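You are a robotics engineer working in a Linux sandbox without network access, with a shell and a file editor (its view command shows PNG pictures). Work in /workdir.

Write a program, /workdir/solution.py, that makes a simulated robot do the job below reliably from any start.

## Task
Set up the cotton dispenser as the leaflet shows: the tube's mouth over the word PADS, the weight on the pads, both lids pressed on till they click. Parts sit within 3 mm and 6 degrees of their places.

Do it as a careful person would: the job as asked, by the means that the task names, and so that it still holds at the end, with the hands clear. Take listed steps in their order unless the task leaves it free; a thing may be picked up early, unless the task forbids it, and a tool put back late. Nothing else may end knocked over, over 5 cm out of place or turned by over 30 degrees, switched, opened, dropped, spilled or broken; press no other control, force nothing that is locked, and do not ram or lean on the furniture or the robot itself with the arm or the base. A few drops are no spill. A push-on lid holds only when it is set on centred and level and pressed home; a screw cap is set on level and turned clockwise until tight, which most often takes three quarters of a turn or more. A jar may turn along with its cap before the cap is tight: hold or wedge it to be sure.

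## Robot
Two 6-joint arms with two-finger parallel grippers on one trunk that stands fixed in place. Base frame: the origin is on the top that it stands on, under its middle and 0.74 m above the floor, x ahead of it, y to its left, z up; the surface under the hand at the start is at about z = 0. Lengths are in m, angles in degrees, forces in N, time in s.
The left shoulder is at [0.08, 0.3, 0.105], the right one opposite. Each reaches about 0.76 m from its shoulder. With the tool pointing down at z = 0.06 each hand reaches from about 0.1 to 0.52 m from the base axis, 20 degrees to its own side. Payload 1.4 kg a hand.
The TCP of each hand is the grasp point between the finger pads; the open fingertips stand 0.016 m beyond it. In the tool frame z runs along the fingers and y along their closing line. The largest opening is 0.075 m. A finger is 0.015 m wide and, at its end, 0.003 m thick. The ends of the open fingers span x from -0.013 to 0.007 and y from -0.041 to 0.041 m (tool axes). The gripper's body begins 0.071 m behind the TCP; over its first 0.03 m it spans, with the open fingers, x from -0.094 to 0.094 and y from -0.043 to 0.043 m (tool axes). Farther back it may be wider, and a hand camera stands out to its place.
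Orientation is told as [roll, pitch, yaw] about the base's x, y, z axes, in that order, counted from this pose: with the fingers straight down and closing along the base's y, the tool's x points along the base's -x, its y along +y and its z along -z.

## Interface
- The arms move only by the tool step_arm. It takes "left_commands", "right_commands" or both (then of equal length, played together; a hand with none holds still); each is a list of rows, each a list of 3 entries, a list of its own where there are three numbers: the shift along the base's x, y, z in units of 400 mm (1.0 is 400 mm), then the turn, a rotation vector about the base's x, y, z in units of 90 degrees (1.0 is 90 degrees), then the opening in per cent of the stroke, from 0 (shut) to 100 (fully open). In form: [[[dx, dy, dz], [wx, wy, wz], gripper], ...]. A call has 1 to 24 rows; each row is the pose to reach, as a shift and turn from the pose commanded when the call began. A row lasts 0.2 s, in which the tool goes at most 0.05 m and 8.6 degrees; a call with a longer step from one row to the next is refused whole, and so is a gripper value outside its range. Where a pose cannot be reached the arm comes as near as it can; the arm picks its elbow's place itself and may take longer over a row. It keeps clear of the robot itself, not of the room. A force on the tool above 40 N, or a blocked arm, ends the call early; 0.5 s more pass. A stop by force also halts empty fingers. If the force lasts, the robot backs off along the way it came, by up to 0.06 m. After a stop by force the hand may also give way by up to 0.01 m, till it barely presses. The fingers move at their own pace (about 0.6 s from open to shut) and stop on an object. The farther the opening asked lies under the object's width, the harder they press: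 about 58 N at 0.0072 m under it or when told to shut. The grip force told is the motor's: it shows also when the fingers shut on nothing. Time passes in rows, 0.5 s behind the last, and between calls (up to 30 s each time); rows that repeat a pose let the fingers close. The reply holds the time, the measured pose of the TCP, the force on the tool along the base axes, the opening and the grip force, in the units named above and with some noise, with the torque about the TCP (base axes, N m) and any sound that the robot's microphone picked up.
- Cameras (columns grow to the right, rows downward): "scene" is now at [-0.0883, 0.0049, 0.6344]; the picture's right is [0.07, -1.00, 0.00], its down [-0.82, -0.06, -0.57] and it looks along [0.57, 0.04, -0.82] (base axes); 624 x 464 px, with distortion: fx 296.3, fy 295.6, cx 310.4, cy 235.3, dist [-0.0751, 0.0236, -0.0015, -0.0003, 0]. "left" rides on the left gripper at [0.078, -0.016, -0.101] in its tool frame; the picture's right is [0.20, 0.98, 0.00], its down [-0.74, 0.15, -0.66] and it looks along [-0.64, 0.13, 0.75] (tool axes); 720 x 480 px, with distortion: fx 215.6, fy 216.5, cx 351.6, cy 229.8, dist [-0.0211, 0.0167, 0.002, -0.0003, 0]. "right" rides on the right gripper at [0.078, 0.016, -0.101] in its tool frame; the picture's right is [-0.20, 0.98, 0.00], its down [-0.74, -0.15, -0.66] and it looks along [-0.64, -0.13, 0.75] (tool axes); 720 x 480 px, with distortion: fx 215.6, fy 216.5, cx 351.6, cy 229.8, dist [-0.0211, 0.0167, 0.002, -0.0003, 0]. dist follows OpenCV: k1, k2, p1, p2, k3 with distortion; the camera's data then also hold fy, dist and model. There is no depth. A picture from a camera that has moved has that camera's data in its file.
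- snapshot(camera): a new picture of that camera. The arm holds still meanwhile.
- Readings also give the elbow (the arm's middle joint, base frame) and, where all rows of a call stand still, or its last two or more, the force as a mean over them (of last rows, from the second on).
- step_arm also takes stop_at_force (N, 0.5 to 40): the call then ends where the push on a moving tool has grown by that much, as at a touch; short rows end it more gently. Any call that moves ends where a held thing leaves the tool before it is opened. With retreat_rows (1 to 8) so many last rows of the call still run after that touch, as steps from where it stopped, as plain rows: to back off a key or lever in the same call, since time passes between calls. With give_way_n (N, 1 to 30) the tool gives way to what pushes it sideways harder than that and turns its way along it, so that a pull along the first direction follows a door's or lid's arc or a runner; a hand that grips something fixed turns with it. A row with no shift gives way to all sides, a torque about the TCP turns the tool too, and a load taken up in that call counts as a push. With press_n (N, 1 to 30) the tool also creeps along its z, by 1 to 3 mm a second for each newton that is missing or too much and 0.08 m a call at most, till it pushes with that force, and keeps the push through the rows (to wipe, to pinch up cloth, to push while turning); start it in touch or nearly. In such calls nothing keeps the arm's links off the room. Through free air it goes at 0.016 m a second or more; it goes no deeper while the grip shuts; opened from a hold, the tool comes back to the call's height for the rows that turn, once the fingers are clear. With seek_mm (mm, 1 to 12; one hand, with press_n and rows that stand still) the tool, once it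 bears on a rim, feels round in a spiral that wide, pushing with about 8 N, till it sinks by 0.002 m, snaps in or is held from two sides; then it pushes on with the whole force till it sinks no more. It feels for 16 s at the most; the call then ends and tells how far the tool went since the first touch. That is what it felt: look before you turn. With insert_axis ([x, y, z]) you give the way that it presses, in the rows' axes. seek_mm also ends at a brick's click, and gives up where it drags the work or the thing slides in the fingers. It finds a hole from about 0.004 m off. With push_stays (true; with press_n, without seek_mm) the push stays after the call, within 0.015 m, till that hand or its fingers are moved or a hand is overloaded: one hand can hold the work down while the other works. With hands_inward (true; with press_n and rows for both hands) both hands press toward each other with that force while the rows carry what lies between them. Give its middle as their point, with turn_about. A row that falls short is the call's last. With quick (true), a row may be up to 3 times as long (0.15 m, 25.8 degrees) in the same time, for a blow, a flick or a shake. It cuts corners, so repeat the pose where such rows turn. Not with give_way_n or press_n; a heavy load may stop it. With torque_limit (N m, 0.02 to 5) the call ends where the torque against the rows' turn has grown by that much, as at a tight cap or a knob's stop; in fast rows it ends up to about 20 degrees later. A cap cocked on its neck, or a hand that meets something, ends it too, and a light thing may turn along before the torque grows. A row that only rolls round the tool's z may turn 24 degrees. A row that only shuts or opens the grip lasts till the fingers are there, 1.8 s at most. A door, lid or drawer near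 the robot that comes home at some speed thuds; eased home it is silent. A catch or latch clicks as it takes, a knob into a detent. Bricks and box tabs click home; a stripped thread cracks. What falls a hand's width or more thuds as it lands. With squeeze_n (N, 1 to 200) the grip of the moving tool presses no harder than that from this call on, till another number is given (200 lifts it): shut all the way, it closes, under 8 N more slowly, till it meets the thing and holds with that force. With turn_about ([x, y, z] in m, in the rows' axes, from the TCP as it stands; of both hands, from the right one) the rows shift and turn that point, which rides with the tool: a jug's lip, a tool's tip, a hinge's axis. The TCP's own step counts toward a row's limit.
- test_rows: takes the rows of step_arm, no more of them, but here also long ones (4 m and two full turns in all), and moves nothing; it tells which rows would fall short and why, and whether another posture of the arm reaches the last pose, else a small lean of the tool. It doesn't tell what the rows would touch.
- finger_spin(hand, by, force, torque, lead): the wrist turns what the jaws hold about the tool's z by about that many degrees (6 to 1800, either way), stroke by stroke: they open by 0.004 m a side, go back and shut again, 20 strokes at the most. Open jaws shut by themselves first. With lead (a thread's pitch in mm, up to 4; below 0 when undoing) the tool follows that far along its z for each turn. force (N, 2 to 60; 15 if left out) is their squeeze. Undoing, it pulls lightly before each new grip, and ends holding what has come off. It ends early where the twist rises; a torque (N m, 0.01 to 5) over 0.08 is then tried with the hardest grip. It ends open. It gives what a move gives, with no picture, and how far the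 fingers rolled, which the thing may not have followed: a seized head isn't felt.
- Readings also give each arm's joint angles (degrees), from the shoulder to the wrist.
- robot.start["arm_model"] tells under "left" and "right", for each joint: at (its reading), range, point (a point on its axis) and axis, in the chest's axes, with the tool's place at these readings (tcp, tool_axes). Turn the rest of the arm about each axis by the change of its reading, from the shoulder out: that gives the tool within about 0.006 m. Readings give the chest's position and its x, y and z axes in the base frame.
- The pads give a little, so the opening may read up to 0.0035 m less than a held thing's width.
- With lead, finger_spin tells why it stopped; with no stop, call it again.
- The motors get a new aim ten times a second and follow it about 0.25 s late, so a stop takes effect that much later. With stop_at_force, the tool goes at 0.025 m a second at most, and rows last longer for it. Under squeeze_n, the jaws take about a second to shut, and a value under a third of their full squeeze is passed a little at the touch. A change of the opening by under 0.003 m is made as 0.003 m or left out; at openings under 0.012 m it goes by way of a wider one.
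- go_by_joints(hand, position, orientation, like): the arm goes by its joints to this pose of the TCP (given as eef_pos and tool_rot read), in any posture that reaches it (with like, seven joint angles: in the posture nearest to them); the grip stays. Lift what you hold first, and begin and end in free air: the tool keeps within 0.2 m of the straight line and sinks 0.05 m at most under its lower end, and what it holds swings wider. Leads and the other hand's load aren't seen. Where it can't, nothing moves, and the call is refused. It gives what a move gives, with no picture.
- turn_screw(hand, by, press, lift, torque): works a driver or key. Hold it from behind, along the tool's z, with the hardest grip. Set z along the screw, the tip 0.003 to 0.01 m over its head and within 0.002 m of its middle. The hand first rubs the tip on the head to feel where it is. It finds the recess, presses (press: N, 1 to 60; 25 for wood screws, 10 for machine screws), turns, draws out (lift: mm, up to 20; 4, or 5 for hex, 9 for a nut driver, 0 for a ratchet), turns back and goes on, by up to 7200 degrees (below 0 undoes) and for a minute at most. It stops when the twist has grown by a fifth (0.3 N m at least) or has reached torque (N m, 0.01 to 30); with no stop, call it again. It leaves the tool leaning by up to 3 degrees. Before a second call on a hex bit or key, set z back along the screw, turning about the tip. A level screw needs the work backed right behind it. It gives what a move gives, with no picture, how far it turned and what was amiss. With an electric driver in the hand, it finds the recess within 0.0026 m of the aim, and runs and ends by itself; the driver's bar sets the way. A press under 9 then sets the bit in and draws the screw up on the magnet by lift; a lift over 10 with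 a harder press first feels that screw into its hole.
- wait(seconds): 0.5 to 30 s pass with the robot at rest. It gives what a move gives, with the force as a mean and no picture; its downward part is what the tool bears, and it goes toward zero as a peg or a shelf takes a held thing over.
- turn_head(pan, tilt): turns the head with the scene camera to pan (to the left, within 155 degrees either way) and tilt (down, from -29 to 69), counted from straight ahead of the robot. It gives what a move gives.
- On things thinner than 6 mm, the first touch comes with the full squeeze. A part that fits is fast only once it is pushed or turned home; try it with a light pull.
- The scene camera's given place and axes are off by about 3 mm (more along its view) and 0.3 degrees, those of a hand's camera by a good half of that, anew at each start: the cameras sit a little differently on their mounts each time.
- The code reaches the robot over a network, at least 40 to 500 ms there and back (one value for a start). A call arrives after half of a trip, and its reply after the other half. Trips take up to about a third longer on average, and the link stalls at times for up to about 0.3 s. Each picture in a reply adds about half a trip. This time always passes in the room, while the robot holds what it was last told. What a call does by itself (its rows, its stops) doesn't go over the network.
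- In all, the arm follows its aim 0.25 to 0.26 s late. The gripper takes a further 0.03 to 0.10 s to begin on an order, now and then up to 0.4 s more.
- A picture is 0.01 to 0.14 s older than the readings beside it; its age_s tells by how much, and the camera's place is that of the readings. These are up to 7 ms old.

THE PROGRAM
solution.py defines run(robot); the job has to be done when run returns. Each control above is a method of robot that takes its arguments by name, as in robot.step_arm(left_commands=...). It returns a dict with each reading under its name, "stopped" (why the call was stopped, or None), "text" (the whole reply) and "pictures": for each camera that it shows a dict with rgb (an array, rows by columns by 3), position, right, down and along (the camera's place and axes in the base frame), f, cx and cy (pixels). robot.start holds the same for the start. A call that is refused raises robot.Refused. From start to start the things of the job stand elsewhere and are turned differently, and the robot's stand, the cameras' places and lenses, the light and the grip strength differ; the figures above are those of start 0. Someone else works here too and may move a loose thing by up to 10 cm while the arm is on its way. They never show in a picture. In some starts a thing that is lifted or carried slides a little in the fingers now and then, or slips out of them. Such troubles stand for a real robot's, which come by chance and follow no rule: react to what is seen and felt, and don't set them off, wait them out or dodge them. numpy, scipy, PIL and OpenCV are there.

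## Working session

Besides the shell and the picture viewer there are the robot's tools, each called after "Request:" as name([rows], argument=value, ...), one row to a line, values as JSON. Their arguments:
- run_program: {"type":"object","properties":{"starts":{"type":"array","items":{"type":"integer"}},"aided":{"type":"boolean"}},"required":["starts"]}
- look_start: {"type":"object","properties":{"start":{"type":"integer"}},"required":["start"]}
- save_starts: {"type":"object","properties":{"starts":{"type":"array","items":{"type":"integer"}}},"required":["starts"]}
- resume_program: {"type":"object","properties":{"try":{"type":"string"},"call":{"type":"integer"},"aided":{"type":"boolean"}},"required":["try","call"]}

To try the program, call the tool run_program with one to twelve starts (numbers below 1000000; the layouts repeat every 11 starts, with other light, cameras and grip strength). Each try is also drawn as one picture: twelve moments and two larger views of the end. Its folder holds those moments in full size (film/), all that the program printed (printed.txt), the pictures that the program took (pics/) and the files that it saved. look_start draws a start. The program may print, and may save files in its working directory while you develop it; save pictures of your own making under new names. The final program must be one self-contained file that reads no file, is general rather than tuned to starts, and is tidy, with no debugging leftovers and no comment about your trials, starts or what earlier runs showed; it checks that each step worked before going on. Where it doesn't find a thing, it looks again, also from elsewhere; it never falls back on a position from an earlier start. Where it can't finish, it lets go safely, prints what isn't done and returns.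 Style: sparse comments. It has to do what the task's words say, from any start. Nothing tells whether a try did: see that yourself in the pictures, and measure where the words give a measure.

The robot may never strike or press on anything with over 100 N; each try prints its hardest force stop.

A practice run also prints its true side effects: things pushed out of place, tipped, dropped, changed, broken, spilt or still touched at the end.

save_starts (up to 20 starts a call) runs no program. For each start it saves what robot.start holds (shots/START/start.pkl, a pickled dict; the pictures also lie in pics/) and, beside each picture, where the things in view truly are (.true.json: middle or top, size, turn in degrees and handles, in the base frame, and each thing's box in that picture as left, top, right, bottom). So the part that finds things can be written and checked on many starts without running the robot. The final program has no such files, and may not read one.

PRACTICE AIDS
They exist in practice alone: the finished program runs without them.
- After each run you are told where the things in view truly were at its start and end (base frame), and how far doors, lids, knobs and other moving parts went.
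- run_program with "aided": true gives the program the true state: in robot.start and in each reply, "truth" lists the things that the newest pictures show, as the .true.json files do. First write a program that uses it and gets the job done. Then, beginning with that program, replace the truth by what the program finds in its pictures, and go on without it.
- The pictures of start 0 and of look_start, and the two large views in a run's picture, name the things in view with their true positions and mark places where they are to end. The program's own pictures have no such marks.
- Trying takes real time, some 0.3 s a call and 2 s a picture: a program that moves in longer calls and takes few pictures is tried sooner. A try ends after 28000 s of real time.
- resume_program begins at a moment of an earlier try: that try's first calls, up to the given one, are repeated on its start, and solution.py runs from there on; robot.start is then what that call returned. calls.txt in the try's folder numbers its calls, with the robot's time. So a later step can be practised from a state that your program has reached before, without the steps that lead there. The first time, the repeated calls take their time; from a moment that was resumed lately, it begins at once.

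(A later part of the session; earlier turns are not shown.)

```bash
cd /workdir && cat src/a_*.py src/b_*.py src/c_*.py src/d_*.py
```

```text
"""Assembles the cotton dispenser: tube, pads, weight, round lid, jar, buds, square lid, toner.

Edge models of the parts are fitted to the pictures. One Kalman filter holds the parts' poses
together with the errors of arms and cameras, and every grasp and insertion is aimed by it.
Poses are 4x4 matrices in metres; a part's origin is the middle of its foot, its front is -y.
"""
from collections import namedtuple
from contextlib import suppress
from copy import copy
from itertools import combinations, product

import cv2
import numpy as np
from scipy.spatial.transform import Rotation

MM = 1e-3
DEG = np.pi / 180
UP = np.array([0.0, 0.0, 1.0])
DOWN = np.diag([-1.0, 1.0, -1.0])
SIDES = {'left': 1, 'right': -1}
YAWS = np.arange(0, 360, 7.5) * DEG
TILTS = np.r_[-60:-10:10, -10:66:5] * DEG


class Trouble(Exception):
    """A step did not go as it should."""


# ---------------------------------------------------------------- geometry

def rot(v):
    return cv2.Rodrigues(np.asarray(v, float))[0]


def spin(axis, angle):
    R = np.zeros(np.shape(angle) + (3, 3))
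    i, j = (axis + 1) % 3, (axis + 2) % 3
    R[..., axis, axis] = 1
    R[..., i, i] = R[..., j, j] = np.cos(angle)
    R[..., j, i], R[..., i, j] = np.sin(angle), -np.sin(angle)
    return R


def rotvec(R):
    return Rotation.from_matrix(R).as_rotvec()


def frame(p=(0, 0, 0), R=np.eye(3)):
    T = np.zeros(np.broadcast_shapes(np.shape(p)[:-1], np.shape(R)[:-2]) + (4, 4))
    T[..., :3, :3], T[..., :3, 3], T[..., 3, 3] = R, p, 1
    return T


def upright(x, y, z=0.0, yaw=0.0):
    return frame((x, y, z), spin(2, yaw))


def pointing(yaw, tilt):
    """Tool axes with the jaws closing level and the fingers leaning toward yaw by tilt."""
    return spin(2, yaw) @ spin(1, -tilt) @ DOWN


def twist(v):
    return frame(v[:3], rot(v[3:]))


def untwist(T):
    return np.r_[T[:3, 3], rotvec(T[:3, :3])]


def inv(T):
    return frame(-T[:3, :3].T @ T[:3, 3], T[:3, :3].T)


def adjoint(T):
    A = np.zeros((6, 6))
    A[:3, :3] = A[3:, 3:] = T[:3, :3]
    A[:3, 3:] = np.cross(T[:3, 3], T[:3, :3].T).T
    return A


def apply(T, P):
    return P @ np.swapaxes(T[..., :3, :3], -1, -2) + (T[:3, 3] if T.ndim == 2 else T[..., None, :3, 3])


def raised(T, dz):
    return frame(np.multiply.outer(dz, UP)) @ T


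def sigmas(level, height, lean, yaw):
    """Standard deviations of a pose, from millimetres and degrees."""
    return np.array([level * MM, level * MM, height * MM, lean * DEG, lean * DEG, yaw * DEG])


def unit(v):
    return v / np.maximum(np.linalg.norm(v, axis=-1, keepdims=True), 1e-12)


def wrap(a, period=2 * np.pi):
    return (a + period / 2) % period - period / 2


def yaw_of(T):
    return np.arctan2(T[1, 0] - T[0, 1], T[0, 0] + T[1, 1])


def lean_of(T):
    return np.arccos(np.clip(T[2, 2], -1, 1))


# ---------------------------------------------------------------- models of the parts

# Kinds of edge: steps to a brighter, bamboo, pink or teal inside; bright and teal lines; any step;
# and the edge of a top face, which is brighter than the wall under it.
BRIGHT, BAMBOO, PINK, TEAL, RIM, TRIM, STEP, TOP = range(8)
MIXES = np.float32([[0.33, 0.34, 0.33], [0.4, 0.5, -0.9], [1.1, -2.6, 1.5], [-1.5, 0.4, 1.1],
                    [0.33, 0.34, 0.33], [-1, 0.4, 0.3]])


class Shape:
    """Edges and opaque solids of a part, given in millimetres.

    skin: the kind of its outline. proof: the quality of fit that shows it to be there.
    """

    def __init__(self, spacing=4.0, skin=STEP, proof=0.45):
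        self.spacing, self.skin, self.proof = spacing, skin, proof
        self.rows = np.zeros((0, 12))
        self.barrels = []
        self.solids = []

    @staticmethod
    def _rows(P, along, out, kind, width, weight):
        one = np.ones((len(P), 1))
        return np.hstack([P * MM, along * one * MM, out * one, one * [kind, width * MM, weight]])

    def _line(self, a, b, out, kind, width=0.0, weight=1.0):
        a, b = np.array(a, float), np.array(b, float)
        n = max(1, round(np.linalg.norm(b - a) / self.spacing))
        P = a + np.outer((np.arange(n) + 0.5) / n, b - a)
        return self._rows(P, (b - a) / n, unit(np.array(out, float)), kind, width, weight)

    def line(self, a, b, out, kind=STEP, width=0.0, weight=1.0):
        self.rows = np.vstack([self.rows, self._line(a, b, out, kind, width, weight)])
        return self

    def ring(self, r, z, kind=STEP, width=0.0, weight=1.0, at=(0, 0), arc=180.0, sign=1, rise=0):
        n = max(6, round(2 * arc * DEG * r / self.spacing))
        a = ((np.arange(n) + 0.5) / n * 2 - 1) * arc * DEG
        out = np.c_[np.sin(a), -np.cos(a), 0 * a]
        along = np.cross(UP, out) * 2 * arc * DEG * r / n
        rows = self._rows(out * r + [*at, z], along, UP * rise if rise else out * sign, kind, width, weight)
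        self.rows = np.vstack([self.rows, rows])
        return self

    def rect(self, hx, hy, z, kind=STEP, width=0.0, weight=1.0, at=(0, 0), cut=1.0, sign=1):
        c = np.array([*at, z])
        for s in (-1, 1):
            self.line(c + [cut - hx, s * hy, 0], c + [hx - cut, s * hy, 0], (0, s * sign, 0), kind, width, weight)
            self.line(c + [s * hx, cut - hy, 0], c + [s * hx, hy - cut, 0], (s * sign, 0, 0), kind, width, weight)
        return self

    def window(self, r, arc, z0, z1, kind, width=0.0, weight=1.0):
        for s, z in ((1, z0), (-1, z1)):
            x, y = s * r * np.sin(arc * DEG), -r * np.cos(arc * DEG)
            self.line((x, y, z0 + 1), (x, y, z1 - 1), (s * y, -s * x, 0), kind, width, weight)
            self.ring(r, z, kind, width, weight, arc=arc - 2, rise=s)
        return self

    def barrel(self, r, z0, z1, kind=STEP, weight=1.0, square=False):
        self.barrels.append((r, z0, z1, kind, weight, square))
        return self

    def solid(self, hx, hy, z0, z1):
        """A box, or a cylinder of radius hx where hy is 0."""
        self.solids.append(np.array([hx, hy, z0, z1]) * MM)
        return self

    def cylinder(self, r, z0, z1, weight=1.0, foot=1.0):
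        if foot:
            self.ring(r, z0, weight=weight * foot)
        return self.ring(r, z1, TOP, weight=weight).barrel(r, z0, z1, weight=weight).solid(r, 0, z0, z1)

    def drum(self, r, z0, z1):
        return self.ring(r, z0).ring(r, z1).barrel(r, z0, z1).solid(r, 0, z0, z1)

    def box(self, h, z0, z1):
        for x, y in product((-h, h), repeat=2):
            self.line((x, y, z0 + 1), (x, y, z1 - 1), (x, y, 0))
        return self.rect(h, h, z0).rect(h, h, z1).solid(h, h, z0, z1)

    def on_table(self):
        """The same shape where it is sure to be brighter than its own shadow."""
        shape = copy(self)
        shape.skin = BRIGHT if self.skin == STEP else self.skin
        return shape

    def edges(self, eye):
        """All edge samples, with the outlines of the upright walls as seen from eye."""
        rows = [self.rows]
        far, toward = np.hypot(*eye[:2]) / MM, np.arctan2(eye[1], eye[0])
        for r, z0, z1, kind, weight, square in self.barrels:
            if far < 1.5 * r:
                continue
            if square:
                C = r * np.array([[1, 1], [1, -1], [-1, 1], [-1, -1.0]])
                d = eye[:2] / MM - C
                a = wrap(np.arctan2(d[:, 1], d[:, 0]) - toward)
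                ends = C[[a.argmin(), a.argmax()]]
            else:
                a = toward + np.array([-1, 1]) * np.arccos(r / far)
                ends = r * np.c_[np.cos(a), np.sin(a)]
            rows += [self._line((*e, z0), (*e, z1), (*e, 0), kind, 0, weight) for e in ends]
        return np.vstack(rows)

    def hides(self, eye, P, shrink=0.0, reach=1.0):
        """Which rays from eye through the points P meet a solid before reach."""
        d = P - eye
        d = np.where(np.abs(d) < 1e-9, 1e-9, d)
        hit = np.zeros(len(P), bool)
        for hx, hy, z0, z1 in self.solids:
            spans = [(np.array([[z0 + shrink], [z1 - shrink]]) - eye[2]) / d[:, 2]]
            if hy:
                spans += [(np.array([[shrink - h], [h - shrink]]) - eye[i]) / d[:, i] for i, h in enumerate((hx, hy))]
            else:
                a, b = (d[:, :2] ** 2).sum(1), d[:, :2] @ eye[:2]
                root = np.sqrt(np.maximum(b * b - a * (eye[:2] @ eye[:2] - (hx - shrink) ** 2), 0))
                spans.append(np.array([-b - root, -b + root]) / a)
            spans = np.array(spans)
            hit |= np.maximum(spans.min(1).max(0), 0) < np.minimum(spans.max(1).min(0), reach)
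        return hit


class Grip:
    """A way to hold a part, given in millimetres and degrees.

    tip: height of the fingertips. width: between the jaws. lean: of the part when it is put down.
    slant, spread: the best angle between the fingers and the part's axis, and its latitude.
    grasps: tool poses in the part's frame, by slant and yaw, with the finger pads on that axis.
    """

    def __init__(self, tip, width, lean=0, slant=15, spread=20):
        self.tip, self.width, self.lean = tip * MM, width * MM, lean * DEG
        slants = np.r_[-180:-40:10, 50:180:10] * DEG if lean else TILTS
        self.costs = (((np.abs(slants) if lean else slants)[:, None] / DEG - slant) / spread) ** 2
        height = (tip + 6 * np.cos(slants) + 5.5 * np.abs(np.sin(slants))) * MM
        axes = pointing(YAWS, slants[:, None])
        self.grasps = frame(UP * height[:, None, None] - axes[..., 2] * 10 * MM, axes)


class Part:
    """What is known of a part beforehand, given in millimetres, degrees and newtons.

    body: solids for collision checks. period: the turn after which it looks the same, 0 if round.
    home, seat: the part that takes it, and its place there. entry: height of that part's opening.
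    play: room to each side there. grips: the usual one, and one to shift it when that won't do.
    fallen, leans: how it looks and how it leans when it has fallen over.
    """

    def __init__(self, name, shape, body, period, home=None, seat=(0, 0, 0), entry=0,
                 play=0, squeeze=0, grips=(None,), fallen=None, leans=(90,)):
        self.name, self.shape, self.body, self.period = name, shape, np.array(body) * MM, period * DEG
        self.home, self.seat, self.entry, self.play = home, frame(np.array(seat) * MM), entry * MM, play * MM
        self.squeeze, self.grips, self.grip = squeeze, grips, grips[0]
        self.fallen, self.leans = fallen or shape, np.array(leans) * DEG
        self.height, self.radius = self.body[:, 3].max(), np.hypot(*self.body[:, :2].T).max()
        self.screen = shape if shape.solids else fallen or Shape().solid(*body[0])
        a = np.arange(8) * np.pi / 4
        around = np.c_[np.cos(a), np.sin(a)]
        self.hull = np.array([(*p, z) for hx, hy, z0, z1 in self.body for z in np.linspace(z0, z1, 3)
                              for p in (around.round() * [hx, hy] if hy else around * hx)])

    def shape_at(self, T, on_table=False):
        return self.fallen if lean_of(T) > 45 * DEG else self.shape.on_table() if on_table else self.shape

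    def grips_at(self, T):
        return self.grips[1:] if lean_of(T) > 120 * DEG else self.grips if lean_of(T) > 45 * DEG else self.grips[:1]

    def leaning(self, lean):
        """Its pose on the table at that lean, with its middle over the origin."""
        T = frame(R=spin(0, lean)) @ frame(-UP * self.height / 2)
        return raised(T, -apply(T, self.hull)[:, 2].min())


def block_shape():
    shape = Shape(6).rect(102, 46, 28, TOP, cut=6).rect(102, 46, 0.4, cut=6, weight=0.3).solid(102, 46, 0, 28)
    shape.ring(27.8, 28, BRIGHT, at=(-61.5, -0.4), sign=-1).ring(19.8, 28, BRIGHT, at=(66.25, -0.4), sign=-1)
    shape.rect(24.9, 24.9, 28, BRIGHT, at=(6.4, -0.4), sign=-1)
    for z, out in ((6.1, -1), (22.3, 1)):
        shape.line((-92, -46.2, z), (92, -46.2, z), (0, 0, out), BRIGHT, weight=0.5)
    return shape


def bottle():
    return Shape().ring(18.6, 2.3, TEAL).barrel(18.6, 3, 74, TEAL).solid(18.6, 0, 2.3, 76).cylinder(11.85, 86.8, 106)


def knob():
    return Shape(3, BAMBOO).cylinder(8.7, 15, 27.7, 0.4, 0.5)


def band():
    shape = Shape(3).ring(17.2, 22.5, PINK, rise=-1).ring(17.2, 51.7, PINK, rise=1)
    return shape.barrel(17.2, 22.5, 51.7, PINK).solid(17.2, 0, 3, 70)


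LEAFLETS = [Part('leaflet', Shape(10).rect(210, 148.5, 0, BRIGHT), [(212, 150, -40, 0)], 360) for _ in range(2)]
LEAFLET_STANCE = frame((0, 0, 0.138), spin(0, 58.7 * DEG))
BLOCK = Part('block', block_shape(), [(102, 46, 0, 28)], 360)
TUBE = Part(
    'tube', Shape(proof=0.27).ring(25.4, 118.2, RIM, 2.4).barrel(26.95, 6, 112, BRIGHT, 0.4)
    .ring(24.35, 18.1, BRIGHT, weight=0.4).window(26.95, 43.3, 18.7, 44.6, TRIM, 1.6, 1.3),
    [(27, 0, 0, 118)], 360, BLOCK, (-61.5, -0.4, 14), entry=28, play=0.8, squeeze=30,
    grips=[Grip(94, 54), Grip(18, 54, 90, 120, 40)], fallen=Shape(5, proof=0.42).drum(27, 0, 118), leans=(90, 180))
PADS = Part(
    'pad stack', Shape().cylinder(22.4, 2.3, 65.3, foot=0.7),
    [(22.5, 0, 0, 66)], 0, TUBE, (0, 0, 18), entry=118, play=1.6, squeeze=20,
    grips=[Grip(50, 45), Grip(27, 45, 90, 90)], fallen=Shape(4, BRIGHT).drum(22.4, 0.5, 65.3))
WEIGHT = Part(
    'weight', Shape(3).ring(22.45, 7.3).solid(22.45, 0, 7.05, 7.3).solid(5.5, 0, 7.3, 22)
    .ring(6.6, 23, TOP, weight=0.4).solid(6.6, 0, 22, 23),
    [(23, 0, 0, 8), (7, 0, 8, 23)], 0, TUBE, (0, 0, 84), entry=118, play=1.3, squeeze=40,
    grips=[Grip(11, 13, spread=12), Grip(0, 45, 45, 90)], fallen=Shape(3).ring(22.45, 0).solid(22.45, 0, 0, 0.3), leans=(135,))
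ROUND_LID = Part(
    'round lid', knob().cylinder(26.8, 7.9, 15.2).cylinder(23.4, 3, 7.9, 0.4),
    [(27, 0, 0, 15), (8, 0, 15, 28)], 0, TUBE, (0, 0, 110.7), entry=118, play=1.2, squeeze=40,
    grips=[Grip(16.5, 16), Grip(5, 54, 45, 90)], leans=(145,))
JAR = Part(
    'jar', Shape(5, proof=0.27).rect(22.55, 22.55, 88, RIM, 1.8).barrel(23.25, 5, 84, BRIGHT, 0.5, True)
    .rect(20.65, 20.65, 6.5, BRIGHT, weight=0.5),
    [(24, 24, 0, 88)], 90, BLOCK, (6.4, -0.4, 14), entry=28, play=0.9, squeeze=30,
    grips=[Grip(64, 48), Grip(16, 48, 90, 120, 40)], fallen=Shape(5, proof=0.42).box(24, 0, 88), leans=(90, 180))
BUDS = Part(
    'bud sheaf', band(),
    [(18, 0, 0, 73)], 0, JAR, (0, 0, 6), entry=88, play=2.5, squeeze=20,
    grips=[Grip(52, 35), Grip(30, 35, 90, 90)], fallen=band().barrel(17.2, 3, 13, BRIGHT).barrel(17.2, 61, 71, BRIGHT))
SQUARE_LID = Part(
    'square lid', knob().rect(23.9, 23.9, 14.9, TOP).rect(23.9, 23.9, 8.2).solid(23.9, 23.9, 8.2, 14.9)
    .rect(20.8, 20.8, 3, weight=0.4).solid(20.8, 20.8, 3, 8.2),
    [(24, 24, 0, 15), (8, 0, 15, 28)], 90, JAR, (0, 0, 80.5), entry=88, play=1.2, squeeze=40,
    grips=[Grip(16.5, 16), Grip(5, 48, 45, 90)], leans=(90, 142))
TONER = Part(
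    'toner', bottle().window(18.7, 68.6, 28, 62.5, TEAL),
    [(19, 0, 0, 84), (12, 0, 84, 106)], 360, BLOCK, (66.25, -0.4, 14), entry=28, play=0.8, squeeze=40,
    grips=[Grip(88, 24), Grip(40, 37, 90, 90)], fallen=bottle())
STEPS = (TUBE, PADS, WEIGHT, ROUND_LID, JAR, BUDS, SQUARE_LID, TONER)
LIDS = (ROUND_LID, SQUARE_LID)
TWO_ENDED = (TUBE, PADS, JAR, BUDS)


# ---------------------------------------------------------------- fitting models to pictures

Fit = namedtuple('Fit', 'pose info pull count quality strain')


class View:
    """One picture, and the fitting of edge models to it."""

    def __init__(self, name, picture):
        self.name = name
        rgb = np.asarray(picture['rgb'], np.float32)
        self.size = np.array(rgb.shape[1::-1])
        self.focal = np.array([picture['f'], picture.get('fy', picture['f'])])
        self.centre = np.array([picture['cx'], picture['cy']])
        self.dist = np.array(picture.get('dist', np.zeros(5)), float)
        axes = np.c_[picture['right'], picture['down'], picture['along']]
        self.told = frame(picture['position'], Rotation.from_matrix(axes).as_matrix())
        grey = rgb.mean(2) + 1
        lit = grey > np.percentile(grey, 35)
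        self.level = float(np.median(grey[lit]))
        self.rgb = cv2.GaussianBlur(rgb / np.median(rgb[lit] / grey[lit, None], 0), (0, 0), 0.6)
        grey = self.rgb.mean(2)
        self.noise = max(0.5, 1.48 * float(np.median(np.abs(grey[:, 2:] - grey[:, :-2])[lit[:, 2:]])))
        self.covered, self.stale = np.zeros((2, *grey.shape), np.uint8)

    def compare(self, earlier):
        """Marks as stale where no edge has come or gone since an earlier picture from the same place."""
        if np.allclose(self.told, earlier.told, atol=1e-3):
            change = self.rgb - earlier.rgb * np.median((self.rgb + 1) / (earlier.rgb + 1))
            change = np.abs(cv2.GaussianBlur(change, (0, 0), 1.5) - cv2.GaussianBlur(change, (0, 0), 5)).max(2)
            self.stale |= cv2.erode(np.uint8(change < 5 * np.median(change)), np.ones((11, 11)))

    def project(self, P):
        z = np.maximum(P[..., 2], 1e-3)
        x, y = np.clip(P[..., 0] / z, -4, 4), np.clip(P[..., 1] / z, -4, 4)
        k1, k2, p1, p2, k3 = self.dist
        r2 = x * x + y * y
        k = 1 + r2 * (k1 + r2 * (k2 + r2 * k3))
        u = x * k + 2 * p1 * x * y + p2 * (r2 + 2 * x * x)
        v = y * k + 2 * p2 * x * y + p1 * (r2 + 2 * y * y)
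        return np.stack([u, v], -1) * self.focal + self.centre

    def sample(self, uv, image=None):
        image = self.rgb if image is None else image
        flat = uv.reshape(-1, 2).astype(np.float32)
        n = len(flat)
        grid = np.pad(flat, ((0, -n % 1024), (0, 0))).reshape(-1, 1024, 2)
        out = cv2.remap(image, grid, None, cv2.INTER_LINEAR, borderMode=cv2.BORDER_REPLICATE)
        return out.reshape((-1,) + image.shape[2:])[:n].reshape(uv.shape[:-1] + image.shape[2:])

    def shows(self, P, uv, masked=True):
        seen = (P[..., 2] > 0.015) & (uv > 4).all(-1) & (uv < self.size - 5).all(-1)
        return seen & (self.sample(uv, self.covered) == 0) if masked else seen

    def cover(self, P, margin=2):
        """Marks the hull of the points P (camera frame) as hidden."""
        if len(P) and P[:, 2].min() > 0.005:
            hull = cv2.convexHull(np.clip(self.project(P), -4000, 4000).round().astype(np.int32))
            cv2.fillConvexPoly(self.covered, hull, 255)
            cv2.polylines(self.covered, [hull], True, 255, 2 * margin)

    def outline(self, shape, M, screens=(), masked=True, framed=True):
        """The edge samples of a shape at pose M (camera frame) that this picture can show."""
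        eye = inv(M)[:3, 3]
        E = shape.edges(eye)
        P = apply(M, E[:, :3])
        seen = ~shape.hides(eye, E[:, :3], 0.1 * MM) & (self.shows(P, self.project(P), masked) | (not framed))
        for other, pose in screens:
            back = inv(pose)
            seen &= ~other.hides(back[:3, 3], apply(back, P), -0.7 * MM, 0.98)
        ray = E[:, :3] - eye
        across = np.cross(unit(ray), unit(E[:, 3:6]))
        seen &= (np.linalg.norm(across, axis=1) > 0.2) & ((E[:, 9] != RIM) | (unit(ray)[:, 2] < -0.1))
        pixel = unit(across) * (P[:, 2] ** 2 / np.linalg.norm(P, axis=1) / self.focal[0])[:, None]
        inner, crowded = np.ones(len(E), bool), np.zeros(len(E), bool)
        for s in (-1, 1):  # an inner edge right beside the outline can't be told from it
            near, far = (shape.hides(eye, E[:, :3] + s * k * pixel, reach=9) for k in (0.5, 3.0))
            crowded |= near & ~far
            inner &= near
        E[~inner & (E[:, 9] >= STEP), 9] = shape.skin
        E[E[:, 9] == TOP, 9] = BRIGHT
        return E[seen & ~(inner & crowded)]

    def trace(self, E, M):
        """Pixels, tangents, outward normals, line widths, and pixel motion per twist of the part."""
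        R = M[:3, :3]
        P = apply(M, E[:, :3])
        uv = self.project(P)
        D = np.stack([self.project(P + 1e-5 * R[:, i]) - uv for i in range(3)], 2) / 1e-5
        along = np.einsum('nij,nj->ni', D, E[:, 3:6])
        normal = unit(along[:, ::-1] * [1, -1])
        out = np.einsum('ni,nij,nj->n', normal, D, E[:, 6:9])
        normal *= np.where(out < 0, -1, 1)[:, None]
        gain = np.linalg.norm(np.einsum('ni,nij->nj', normal, D), axis=1)
        width = E[:, 10] * np.where(E[:, 9] == RIM, np.abs(out), gain)
        return uv, along, normal, width, np.concatenate([D, np.cross(E[:, None, :3], D)], 2)

    def contrast(self, kind, at, normal, width, along=None, image=None, reach=1.0):
        """Edge strength, in units of noise, at pixels at[sample, trial]."""
        out = np.zeros(at.shape[:2], np.float32)
        for k in np.unique(kind).astype(int):
            i = kind == k
            n = normal[i] if normal.ndim == 3 else normal[i, None]
            taps = [0] if along is None else [t * along[i, None] for t in (-0.4, -0.2, 0, 0.2, 0.4)]

            def colour(offset):
                return sum(self.sample(at[i] + offset * n + t, image) for t in taps) / len(taps)

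            if k == STEP:
                d = colour(-reach) - colour(reach)
                grey = d @ MIXES[BRIGHT]
                out[i] = np.sqrt(np.maximum(2 * (d * d) @ MIXES[BRIGHT] - grey ** 2, 0))
            elif k < RIM:
                out[i] = (colour(-reach) - colour(reach)) @ MIXES[k]
            else:
                mix = MIXES[k]
                w = width[i].reshape(i.sum(), -1, 1)
                middle = (colour(w / 4) + colour(-w / 4)) @ mix / 2
                a, b = (middle - colour(s * (w / 2 + 1.3 * reach)) @ mix for s in (-1, 1))
                out[i] = (a * b > 0) * ((a + b) / 2 - 0.25 * np.sign(a) * np.abs(a - b))
        return out / self.noise

    def match(self, E, M, reach):
        """For each sample: offset to the likeliest edge along its normal, trust in it, Jacobian."""
        uv, along, normal, width, J = self.trace(E, M)
        d = np.arange(-reach - 0.5, reach + 0.6, 0.5)
        c = self.contrast(E[:, 9], uv[:, None] + d[:, None] * normal[:, None], normal, width, along).clip(0)
        mid = c[:, 1:-1]
        peak = (mid >= c[:, :-2]) & (mid > c[:, 2:])
        merit = peak * mid / (mid + 8) * np.exp(-0.5 * (d[1:-1] / (0.7 * reach)) ** 2)
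        i, k = np.arange(len(E)), merit.argmax(1) + 1
        a, b, e = c[i, k - 1], c[i, k], c[i, k + 1]
        offset = d[k] + 0.25 * np.clip((a - e) / np.minimum(a - 2 * b + e, -1e-6), -1, 1)
        trust = (merit.max(1) > 0) * b ** 3 / (b ** 3 + 2.2 ** 3)
        return offset, trust, np.einsum('ni,nij->nj', normal, J)

    def refine(self, shape, M0, prior, start, screens=(), masked=True, reaches=(4, 3, 2, 2)):
        """Pulls the pose onto the nearest edges. Gives a Fit, or None where too little shows."""
        stiff, M = np.linalg.inv(prior), start
        for reach in reaches:
            E = self.outline(shape, M, screens, masked)
            if len(E) < 12:
                return None
            offset, trust, J = self.match(E, M, reach)
            away, step = untwist(inv(M0) @ M), np.zeros(6)
            for scale in np.geomspace(reach * 0.7, max(0.45, reach * 0.2), 5):
                agree = trust / (1 + ((offset - J @ step) / scale / 1.5) ** 2) ** 2
                w = agree * E[:, 11] / 0.6 ** 2
                step = np.linalg.solve(J.T * w @ J + stiff, J.T @ (w * offset) - stiff @ away)
            M = M @ twist(step)
        w *= min(1.0, 250 / max(w.sum(), 1e-6))
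        away, info = untwist(inv(M0) @ M), J.T * w @ J
        return Fit(M, info, info @ away + J.T @ (w * (offset - J @ step)), len(E),
                   float(agree @ E[:, 11] / E[:, 11].sum()), float(away @ stiff @ away))

    def fit(self, shape, M, prior, screens=(), masked=True):
        """Best pose near M, where prior is the covariance of M's error as a twist of the part."""
        E = self.outline(shape, M, screens, masked)
        if len(E) < 12:
            return None
        E = E[::len(E) // 130 + 1]
        uv, _, normal, width, J = self.trace(E, M)
        shift = J.mean(0)
        spread = shift @ prior @ shift.T
        span = np.minimum(3.2 * np.sqrt(np.diag(spread)), 60)
        starts = [M]
        if span.max() > 3:
            pitch = max(1.0, span.max() / 25)
            grid = np.stack(np.meshgrid(*(np.arange(-s, s + pitch, pitch) for s in span)), -1).reshape(-1, 2)
            pull = grid @ np.linalg.inv(spread)
            cost = (pull * grid).sum(1)
            grid, steps, cost = grid[cost < 12], pull[cost < 12] @ shift @ prior, cost[cost < 12]
            at = uv[:, None] + np.einsum('nij,kj->nki', J, steps)
            c = self.contrast(E[:, 9], at, normal, width, image=cv2.GaussianBlur(self.rgb, (0, 0), 1.1), reach=1.6)
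            score = E[:, 11] @ (c / (np.abs(c) + 3)) / E[:, 11].sum() - 0.003 * cost
            for _ in range(3):
                if len(score) and score.max() > 0:
                    k = score.argmax()
                    starts.append(M @ twist(steps[k]))
                    score[np.linalg.norm(grid - grid[k], axis=1) < 4] = 0
        fits = [self.refine(shape, M, prior, s, screens, masked, (5, 4, 3) if span.max() > 12 else (3,)) for s in starts]
        fits = [self.refine(shape, M, prior, f.pose, screens, masked, (2,)) for f in fits if f]
        best = max(filter(None, fits), key=lambda f: f.quality - 0.003 * f.strain, default=None)
        return best and self.refine(shape, M, prior, best.pose, screens, masked, (3, 2, 2))

    def support(self, shape, M, par=0.0):
        """Summed edge strength along the outline; each sample scores from -1 to 1, less par."""
        E = self.outline(shape, M)
        if not len(E):
            return 0.0
        uv, along, normal, width, _ = self.trace(E, M)
        c = self.contrast(E[:, 9], uv[:, None], normal, width, along)[:, 0]
        return E[:, 11] @ (c / (np.abs(c) + 2) - par)

    def scan(self, part, camera, stances, area):
        """Poses of a part that rests, in one of the stances, within a table area; the likeliest first."""
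        back, tile, found = inv(camera), 0.16 * camera[2, 3], []
        extent = np.ptp(part.shape.rows[:, :3], axis=0).max()
        blurred = {}
        for x in np.arange(area[0][0] + tile / 2, area[1][0] + tile / 2, tile):
            for y in np.arange(area[0][1] + tile / 2, area[1][1] + tile / 2, tile):
                middle = apply(back, np.array([x, y, 0.03]))
                if middle[2] < 0.06 or (np.abs(self.project(middle) - self.centre) > 0.55 * self.size).any():
                    continue
                pixel = middle[2] / self.focal[0]
                blur = int(np.clip(extent / pixel / 45 + 0.5, 1, 3))
                if blur not in blurred:
                    blurred[blur] = cv2.GaussianBlur(self.rgb, (0, 0), 0.7 * blur)
                n = int(tile / (1.4 * blur * pixel)) + 1
                shifts = np.array([(i, j, 0) for i in range(n) for j in range(n)]) / n * tile - [tile / 2, tile / 2, 0]
                shifts = shifts[(shifts[:, :2] + [x, y] < area[1] + MM).all(1)]
                for stance in stances:
                    T = frame((x, y, 0)) @ stance
                    E = self.outline(part.shape_at(T, True), back @ T, framed=False)
                    if len(E) < 12:
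                        continue
                    E = E[::len(E) // 60 + 1]
                    _, _, normal, width, _ = self.trace(E, back @ T)
                    P = apply(back, apply(T, E[:, :3])[:, None] + shifts).astype(np.float32)
                    at = self.project(P)
                    c = self.contrast(E[:, 9], at, normal, width, image=blurred[blur], reach=blur)
                    w = E[:, 11:] * self.shows(P, at)
                    score = (w * c / (np.abs(c) + 2)).sum(0) / np.maximum(w.sum(0), 0.7 * E[:, 11].sum())
                    found.append((score.max(), frame(shifts[score.argmax()]) @ T))
        return [T for _, T in sorted(found, key=lambda f: -f[0])]
```

```bash
cd /workdir && cat src/e_*.py src/f_*.py src/g_*.py
```

```text
# ---------------------------------------------------------------- kinematics

# Joints: swing, shoulder, elbow, wrist pitch, wrist tilt, roll. With all at zero the upper arm
# stands upright, the forearm points ahead and the tool down.
LIMITS = np.array([[-148, -88, -70, -178, -88, -118], [148, 118, 85, -2, 88, 118]]) * DEG
AXES = (2, 1, 1, 1, 0, 2)
LINKS = np.array([[20, 0, 0], [0, 0, 264], [245, 0, 60], [0, 0, -73.9], [0, 0, 0], [-44, 0, -166.3]]) * MM
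ROOTS = {hand: np.array([0.06, 0.3 * side, 0.105]) for hand, side in SIDES.items()}


def skeleton(hand, q):
    """Tool pose, joint positions and joint axes; q may be a stack of postures."""
    R, p = np.eye(3), ROOTS[hand] + 0 * q[..., :3]
    points, axes = [], []
    for i, axis in enumerate(AXES):
        R = R @ spin(axis, q[..., i])
        points.append(p)
        axes.append(R[..., axis])
        p = p + R @ LINKS[i]
    return frame(p, R @ DOWN), np.stack(points, -2), np.stack(axes, -2)


def forward(hand, q):
    return skeleton(hand, q)[0]


def inverse(hand, T):
    """Posture for a tool pose, or a stack of them; the elbow is past its limit where it is too far."""
    R = T[..., :3, :3] @ DOWN
    wrist = T[..., :3, 3] - R @ LINKS[5] - ROOTS[hand]
    swing = np.arctan2(wrist[..., 1], wrist[..., 0])
    R = spin(2, -swing) @ R
    pitch = np.arctan2(R[..., 0, 2], R[..., 2, 2])
    x = np.hypot(wrist[..., 0], wrist[..., 1]) - LINKS[0, 0] - LINKS[3, 2] * np.sin(pitch)
    z = wrist[..., 2] - LINKS[3, 2] * np.cos(pitch)
    upper, fore, span = LINKS[1, 2], np.linalg.norm(LINKS[2]), np.hypot(x, z)
    bend = np.arccos(np.clip((span ** 2 - upper ** 2 - fore ** 2) / (2 * upper * fore), -1, 1))
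    shoulder = np.arctan2(x, z) - np.arctan2(fore * np.sin(bend), upper + fore * np.cos(bend))
    elbow = bend - np.arctan2(*LINKS[2, ::2])
    return np.stack([swing, shoulder, elbow, pitch - shoulder - elbow,
                     -np.arcsin(np.clip(R[..., 1, 2], -1, 1)), np.arctan2(R[..., 1, 0], R[..., 1, 1])], -1)


def jacobian(hand, q, point):
    """Motion of a point of the tool, and the tool's turn, per turn of each joint."""
    T, points, axes = skeleton(hand, q)
    return np.c_[np.cross(axes, apply(T, point) - points), axes].T


def leeway(q):
    """Angle left to the nearest joint limit."""
    return np.minimum(q - LIMITS[0], LIMITS[1] - q).min(-1)


# ---------------------------------------------------------------- the robot's own shape

STROKE = 75 * MM
TIP = np.array([0, 0, 16 * MM])
FINGER_OUTLINE = np.array([[5.4, 24.4, -50.5], [5.4, 8, -11.3], [5, 3.5, 16], [5, 0.7, 16], [-5.5, 0.7, 16.3],
                           [-18.5, 0.7, 2.5], [-51, 2.8, -33.7]])
FINGER_ROOT = np.array([[6, 25, -70], [6, 0, -70], [-75, 0, -60], [-75, 25, -60]])


def fingers(points, width):
    """A finger's points (mm, y from its inner face) on both jaws."""
    return [(points + [0, width / MM / 2, 0]) * [1, side, 1] for side in (-1, 1)]


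def finger_shape(width):
    shape = Shape(3)
    for side, P in zip((-1, 1), fingers(FINGER_OUTLINE, width)):
        for k in range(len(P) - 1):
            shape.line(P[k], P[k + 1], (0, side * np.sign(k - 2), -(k == 2)), BRIGHT)
    return shape


def gripper_hulls(width):
    """Convex pieces of the gripper as its own camera sees it."""
    pieces = fingers(FINGER_OUTLINE[1:6], width) + fingers(np.r_[FINGER_OUTLINE[[0, 1, 5]], FINGER_ROOT], width)
    return [P * MM for P in pieces + [np.array(list(product((6, -94), (-45, 45), (-60, -130))))]]


def balls(hand, q, width):
    """Centres (for a stack of postures) and radii of balls that fill the arm and the gripper."""
    finger = np.array([[3, 2, 14], [-3, 2, 14], [3, 4, 2], [-15, 3, 2], [3, 6, -11], [-27, 5, -11], [3, 12, -25],
                       [-18, 12, -25], [-40, 10, -25], [3, 20, -42], [-26, 20, -42], [-55, 18, -42]])
    groups = [(np.vstack(fingers(finger, width)), 2),
              (np.vstack(fingers(np.array([[x, 14, -58] for x in (-6, -31, -56, -81)]), width)), 13),
              ([(x, y, -75) for x in (-9, -44, -79) for y in (-29, 0, 29)], 17),
              ([(-44, 0, z) for z in (-110, -145, -180)], 36),
              ([(84, -17 * SIDES[hand], -109), (30, -8 * SIDES[hand], -120)], 29)]
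    T, joints, axes = skeleton(hand, q)
    _, shoulder, elbow, wrist, hinge, _ = joints.swapaxes(0, 1)
    knuckle = elbow + spin(2, q[:, 0]) @ spin(1, q[:, 1] + q[:, 2]) @ (UP * LINKS[2])
    links = [hinge + 0.065 * axes[:, 4], *np.linspace(wrist, knuckle, 6), *np.linspace(elbow, shoulder, 5, False)]
    centres = np.concatenate([apply(T, np.vstack([P for P, _ in groups]) * MM), np.stack(links, 1)], 1)
    return centres, np.array([r for P, r in groups for _ in P] + [45] * len(links)) * MM


def elbow_room(hand, q, width):
    """Distance left, for a stack of postures, till the robot holds the hand off its own body."""
    y, side = width / MM / 2, SIDES[hand]
    spots = np.array([(x, s * (y + out), z, r) for s in (-1, 1)
                      for x, out, z, r in ((-7, 10, -66, 13), (-60, 10, -66, 13), (0, 2, 14, 2))]
                     + [(86, -21 * side, -127, 9), (61, -11 * side, -130, 6)]) * MM
    T, joints, _ = skeleton(hand, q)
    P = apply(T, spots[:, :3])
    foot, out, upper = P - ROOTS[hand] * [1, 1, 0], P - joints[:, [1]], unit(joints[:, [2]] - joints[:, [1]])
    offsets = [np.maximum(np.abs(foot) - [0, 0, 0.12], 0), np.maximum(np.abs(foot) - [0.007, 0.085, 0.043], 0),
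               out - upper * (out * upper).sum(-1, keepdims=True).clip(0), P * [1, 1, 0]]
    gaps = np.linalg.norm(offsets, axis=-1) - np.reshape([0.065, 0.042, 0.053, 0.06], (4, 1, 1))
    return (gaps - spots[:, 3]).min((0, 2))


# ---------------------------------------------------------------- where everything is

class World:
    """Kalman filter over a tree of poses: the parts, the cameras, and the arms with their errors."""

    WANDER = sigmas(1.0, 1.0, 0.25, 0.25)

    def __init__(self):
        self.slot, self.parent, self.told, self.value = {}, {}, {}, {}
        self.posture, self.heading = {}, {}
        self.cov = np.zeros((0, 0))
        self.put('scene', np.eye(4), sigmas(3.5, 7, 0.35, 0.35))

    def add_arm(self, hand, q, mount):
        self.posture[hand], self.heading[hand], self.told[hand] = q, np.zeros(6), mount
        self.put((hand, 'zero'), np.zeros(6), np.array([1.2, 1.2, 1.2, 2.2, 2.2, 2.2]) * DEG)
        self.put((hand, 'play'), np.array([-0.2, 0, 0, 0, -0.2, -0.1]) * DEG, np.full(6, 0.1 * DEG))
        self.put((hand, 'root'), frame(ROOTS[hand]), sigmas(7, 6, 0.7, 0.7))
        self.put((hand, 'tool'), np.eye(4), self.WANDER, (hand, 'root'))
        self.put(hand, np.eye(4), sigmas(1.8, 3.5, 0.2, 0.2), (hand, 'tool'))

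    def put(self, key, value, sigma, parent=None):
        if key not in self.slot:
            self.slot[key] = slice(len(self.cov), len(self.cov) + 6)
            self.cov = np.pad(self.cov, (0, 6))
        i = self.slot[key]
        self.cov[i] = self.cov[:, i] = 0
        self.cov[i, i] = np.diag(sigma ** 2)
        self.parent[key], self.value[key] = parent, value

    def forget(self, part):
        self.value.pop(part, None)
        self.parent[part] = None

    def save(self):
        return dict(self.slot), dict(self.parent), dict(self.value), self.cov.copy()

    def restore(self, saved):
        self.slot, self.parent, self.value, self.cov = (item.copy() for item in saved)

    def parts(self):
        return [key for key in self.value if isinstance(key, Part)]

    def offset(self, hand):
        return self.value[hand, 'zero'] + self.value[hand, 'play'] * self.heading[hand]

    def chain(self, key):
        """A pose in the base frame, and its twist per error of the state."""
        if key is None:
            return np.eye(4), np.zeros((6, len(self.cov)))
        T, J = self.chain(self.parent[key])
        if isinstance(key, tuple) and key[1] == 'tool':
            hand = key[0]
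            tool, points, axes = skeleton(hand, self.posture[hand] + self.offset(hand))
            T = T @ frame(-ROOTS[hand])
            J[:, self.slot[hand, 'zero']] = adjoint(T) @ np.c_[np.cross(points, axes), axes].T
            J[:, self.slot[hand, 'play']] = J[:, self.slot[hand, 'zero']] * self.heading[hand]
            T = T @ tool
        T = T @ self.told.get(key, np.eye(4)) @ self.value[key]
        J[:, self.slot[key]] = adjoint(T)
        return T, J

    def pose(self, key):
        return self.chain(key)[0]

    def middle(self, part):
        return apply(self.pose(part), UP * part.height / 2)

    def relative(self, base, key):
        (A, Ja), (B, Jb) = self.chain(base), self.chain(key)
        return inv(A) @ B, adjoint(inv(B)) @ (Jb - Ja)

    def stand(self, hand):
        return self.value[hand, 'root'] @ frame(-ROOTS[hand])

    def aim(self, hand, T):
        """The joint readings with which the tool truly is at T."""
        return inverse(hand, inv(self.stand(hand)) @ T @ inv(self.value[hand, 'tool'])) - self.offset(hand)

    def reach(self, hand, q):
        return self.stand(hand) @ forward(hand, q + self.offset(hand)) @ self.value[hand, 'tool']

    def move(self, hand, q, heading):
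        """New joint readings; the error that the arm's model leaves over fades with the way gone."""
        key = hand, 'tool'
        keep, i = np.exp(-np.linalg.norm(q - self.posture[hand]) / (50 * DEG)), self.slot[key]
        self.value[key] = twist(keep * untwist(self.value[key]))
        self.cov[i] *= keep
        self.cov[:, i] *= keep
        self.cov[i, i] += np.diag(self.WANDER ** 2) * (1 - keep ** 2)
        self.posture[hand], self.heading[hand] = q, heading

    def jolt(self, key, sigma, height=0.0):
        """Covariance of a disturbance along the base's axes, about a point on the part's axis."""
        A = adjoint(frame(UP * height, self.pose(key)[:3, :3].T))
        return A * sigma ** 2 @ A.T

    def loosen(self, key, cov):
        self.cov[self.slot[key], self.slot[key]] += cov

    def attach(self, key, parent):
        self.value[key], H = self.relative(parent, key)
        self.parent[key] = parent
        self.cov[self.slot[key]] = H @ self.cov
        self.cov[:, self.slot[key]] = self.cov @ H.T

    def update(self, H, info, pull, floor=0.0):
        gain = self.cov @ H.T @ np.linalg.inv(np.eye(len(H)) + info @ (H @ self.cov @ H.T + floor))
        step = gain @ pull
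        self.cov -= gain @ info @ H @ self.cov
        self.cov = (self.cov + self.cov.T) / 2
        for key, value in self.value.items():
            d = step[self.slot[key]]
            self.value[key] = value + d if value.ndim == 1 else value @ twist(d)

    def assume(self, base, key, T, sigma):
        """Takes in that the pose of key on base is T, within sigma."""
        M, H = self.relative(base, key)
        self.update(H, np.diag(sigma ** -2), untwist(inv(M) @ T) / sigma ** 2)


# ---------------------------------------------------------------- driving an arm

class Arm:
    """Drives one arm through postures, with each joint's command led ahead by its friction."""

    STIFFNESS = np.array([80.0, 80, 80, 10, 10, 10])

    def __init__(self, robot, hand, world):
        self.robot, self.hand, self.world, self.tool = robot, hand, world, (hand, 'tool')
        self.heading, self.drag, self.bias = np.zeros(6), np.zeros((2, 6)), np.zeros(3)
        self.read(robot.start)
        self.command, self.opening, self.hold, self.heard = self.pose, self.width, None, ''
        world.add_arm(hand, self.q, inv(self.pose) @ View(hand, robot.start['pictures'][hand]).told)

    def read(self, reply):
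        turn = Rotation.from_euler('xyz', reply[self.hand + '_tool_rot'], degrees=True).as_matrix()
        self.pose = frame(reply[self.hand + '_eef_pos'] + self.bias, turn @ DOWN)
        self.q = inverse(self.hand, self.pose)
        self.width, self.force = reply[self.hand + '_width'], np.array(reply[self.hand + '_force'])

    def sync(self, pose):
        """Takes over the pose that comes with a picture; the plain readings are a little off it."""
        self.bias += 0.7 * (pose - self.pose)[:3, 3]
        self.pose, self.q = pose, inverse(self.hand, pose)
        self.world.move(self.hand, self.q, self.heading)

    def load(self):
        return next((part for part in self.world.parts() if self.world.parent[part] == self.tool), None)

    def grips(self):
        return -4.5 * MM < self.width - self.hold.width < 2.5 * MM

    def heard_click(self):
        return 'snap' in self.heard or 'click' in self.heard

    def rows(self, poses):
        grip = float(np.clip(100 * self.opening / STROKE, 0, 100))
        return {self.hand + '_commands': [
            [((T - self.command)[:3, 3] / 0.4).tolist(),
             (rotvec(T[:3, :3] @ self.command[:3, :3].T) / (90 * DEG)).tolist(), grip] for T in poses]}

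    def can_reach(self, postures):
        return 'fall short' not in self.robot.test_rows(**self.rows(forward(self.hand, postures)))['text']

    def play(self, poses, **options):
        try:
            reply = self.robot.step_arm(**self.rows(poses), **options)
        except self.robot.Refused as refusal:
            raise Trouble(f'the {self.hand} arm refused a move ({refusal})') from None
        self.read(reply)
        self.world.move(self.hand, self.q, self.heading)
        self.heard += reply['text']
        if reply['stopped']:
            self.command = self.pose
            raise Trouble(f"the {self.hand} arm was stopped ({reply['stopped']})")
        if 'out of reach' in reply['text']:
            self.reset()
            raise Trouble(f'the {self.hand} arm fell short')
        self.command = poses[-1]

    def reset(self):
        """Rows count from the commanded pose, so it is set anew once it is no longer known."""
        for T in (self.pose, self.command):
            with suppress(self.robot.Refused):
                turn = Rotation.from_matrix(T[:3, :3] @ DOWN).as_euler('xyz', degrees=True)
                self.read(self.robot.go_by_joints(hand=self.hand, position=T[:3, 3].tolist(), orientation=turn.tolist()))
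                self.command = T
                return self.world.move(self.hand, self.q, self.heading)

    def send(self, postures):
        poses = [self.command]
        for T in forward(self.hand, np.array(postures)):
            last, way = poses[-1], untwist(inv(poses[-1]) @ T)
            n = int(max(np.linalg.norm(way[:3]) / 0.048, np.linalg.norm(way[3:]) / (8.3 * DEG))) + 1
            poses += [last @ twist(way * (k + 1) / n) for k in range(n)]
        for i in range(1, len(poses), 24):
            self.play(poses[i:i + 24])

    def lead(self, q, way):
        """The command under which joints that come the given way (0: at rest) stop at q."""
        T, joints, _ = skeleton(self.hand, q * [0, 1, 1, 1, 1, 1])
        load = abs(np.dot([2.0, 2.3, 1.1], np.r_[joints[2:4, 0], T[0, 3]] - joints[1, 0]))
        friction = np.array([0.45, 0.15 + load, 1.25, 1.2, 1.05, 0.9]) * DEG
        return q + way * friction + (self.drag[0] * (1 - way) + self.drag[1] * (1 + way)) / 2

    def learn(self, goal, way):
        if np.abs(goal - self.q).max() > 3.5 * DEG:
            raise Trouble(f'something holds the {self.hand} arm back')
        miss = np.clip(goal - self.q, -DEG, DEG)
        self.drag = np.clip(self.drag + 0.45 * miss * [way < 0, way > 0], -1.5 * DEG, 1.5 * DEG)

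    def follow(self, path, pace=0.03, free=True):
        """Goes through the postures, easing in and out; pace is the longest row."""
        path = np.vstack([self.q, path])
        shift = np.linalg.norm(np.diff(forward(self.hand, path)[:, :3, 3], axis=0), axis=1)
        gone = np.r_[0, np.cumsum(np.maximum(shift, 0.25 * np.abs(np.diff(path, axis=0)).max(1)) + 1e-9)]
        n = int(gone[-1] / pace) + 3
        speed = np.minimum(np.minimum(np.arange(n), np.arange(n)[::-1]) + 1, 3)
        at = np.r_[0, np.cumsum(speed)] / speed.sum() * gone[-1]
        path = np.array([np.interp(at, gone, joint) for joint in path.T]).T
        ways = np.sign(np.diff(path, axis=0)) * (np.ptp(path, axis=0) > 0.25 * DEG)
        rows = [self.lead(q, way) for q, way in zip(path[1:], ways)]
        self.heading = np.where(ways[-1], ways[-1], self.heading)
        self.send(rows + rows[-1:] * 2 + [self.lead(path[-1], 0)])
        if free:
            self.learn(path[-1], ways[-1] * (ways[-1] * (path[-1] - path[-6:][0]) > 0.7 * DEG))

    def stroke(self, goal, way):
        """Backs joints off and runs them up to the goal: from rest they would stick, then jump."""
        self.heading = np.where(way, way, self.heading)
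        self.send([self.lead(goal - way * 0.8 * DEG, -way)] * 2 + [self.lead(goal, way)] * 3 + [self.lead(goal, 0)])
        self.learn(goal, way)

    def bow(self, angle, push=0.0):
        """Turns the shoulder alone, then bears down with push newtons; the other joints hold."""
        way = np.eye(6)[1] * np.sign(angle)
        brace = -push * jacobian(self.hand, self.q, TIP)[2] / self.STIFFNESS
        rows = [self.lead(self.q + way * abs(angle) * t, way) + brace * t for t in (0.3, 0.7, 1, 1, 1)]
        self.heading = np.where(way, way, self.heading)
        self.send(rows + [self.lead(self.q + way * abs(angle) / 2, 0)])

    def rest(self):
        self.send([self.lead(self.q, 0)] * 3)

    def grip(self, opening, squeeze=None):
        unchanged, self.opening = opening == self.opening, min(opening, STROKE)
        for _ in range(0 if unchanged else 6):
            before = self.width
            self.play([self.command] * 2, **({'squeeze_n': squeeze} if squeeze else {}))
            if abs(self.width - before) < 0.4 * MM or abs(self.width - self.opening) < MM:
                break
```

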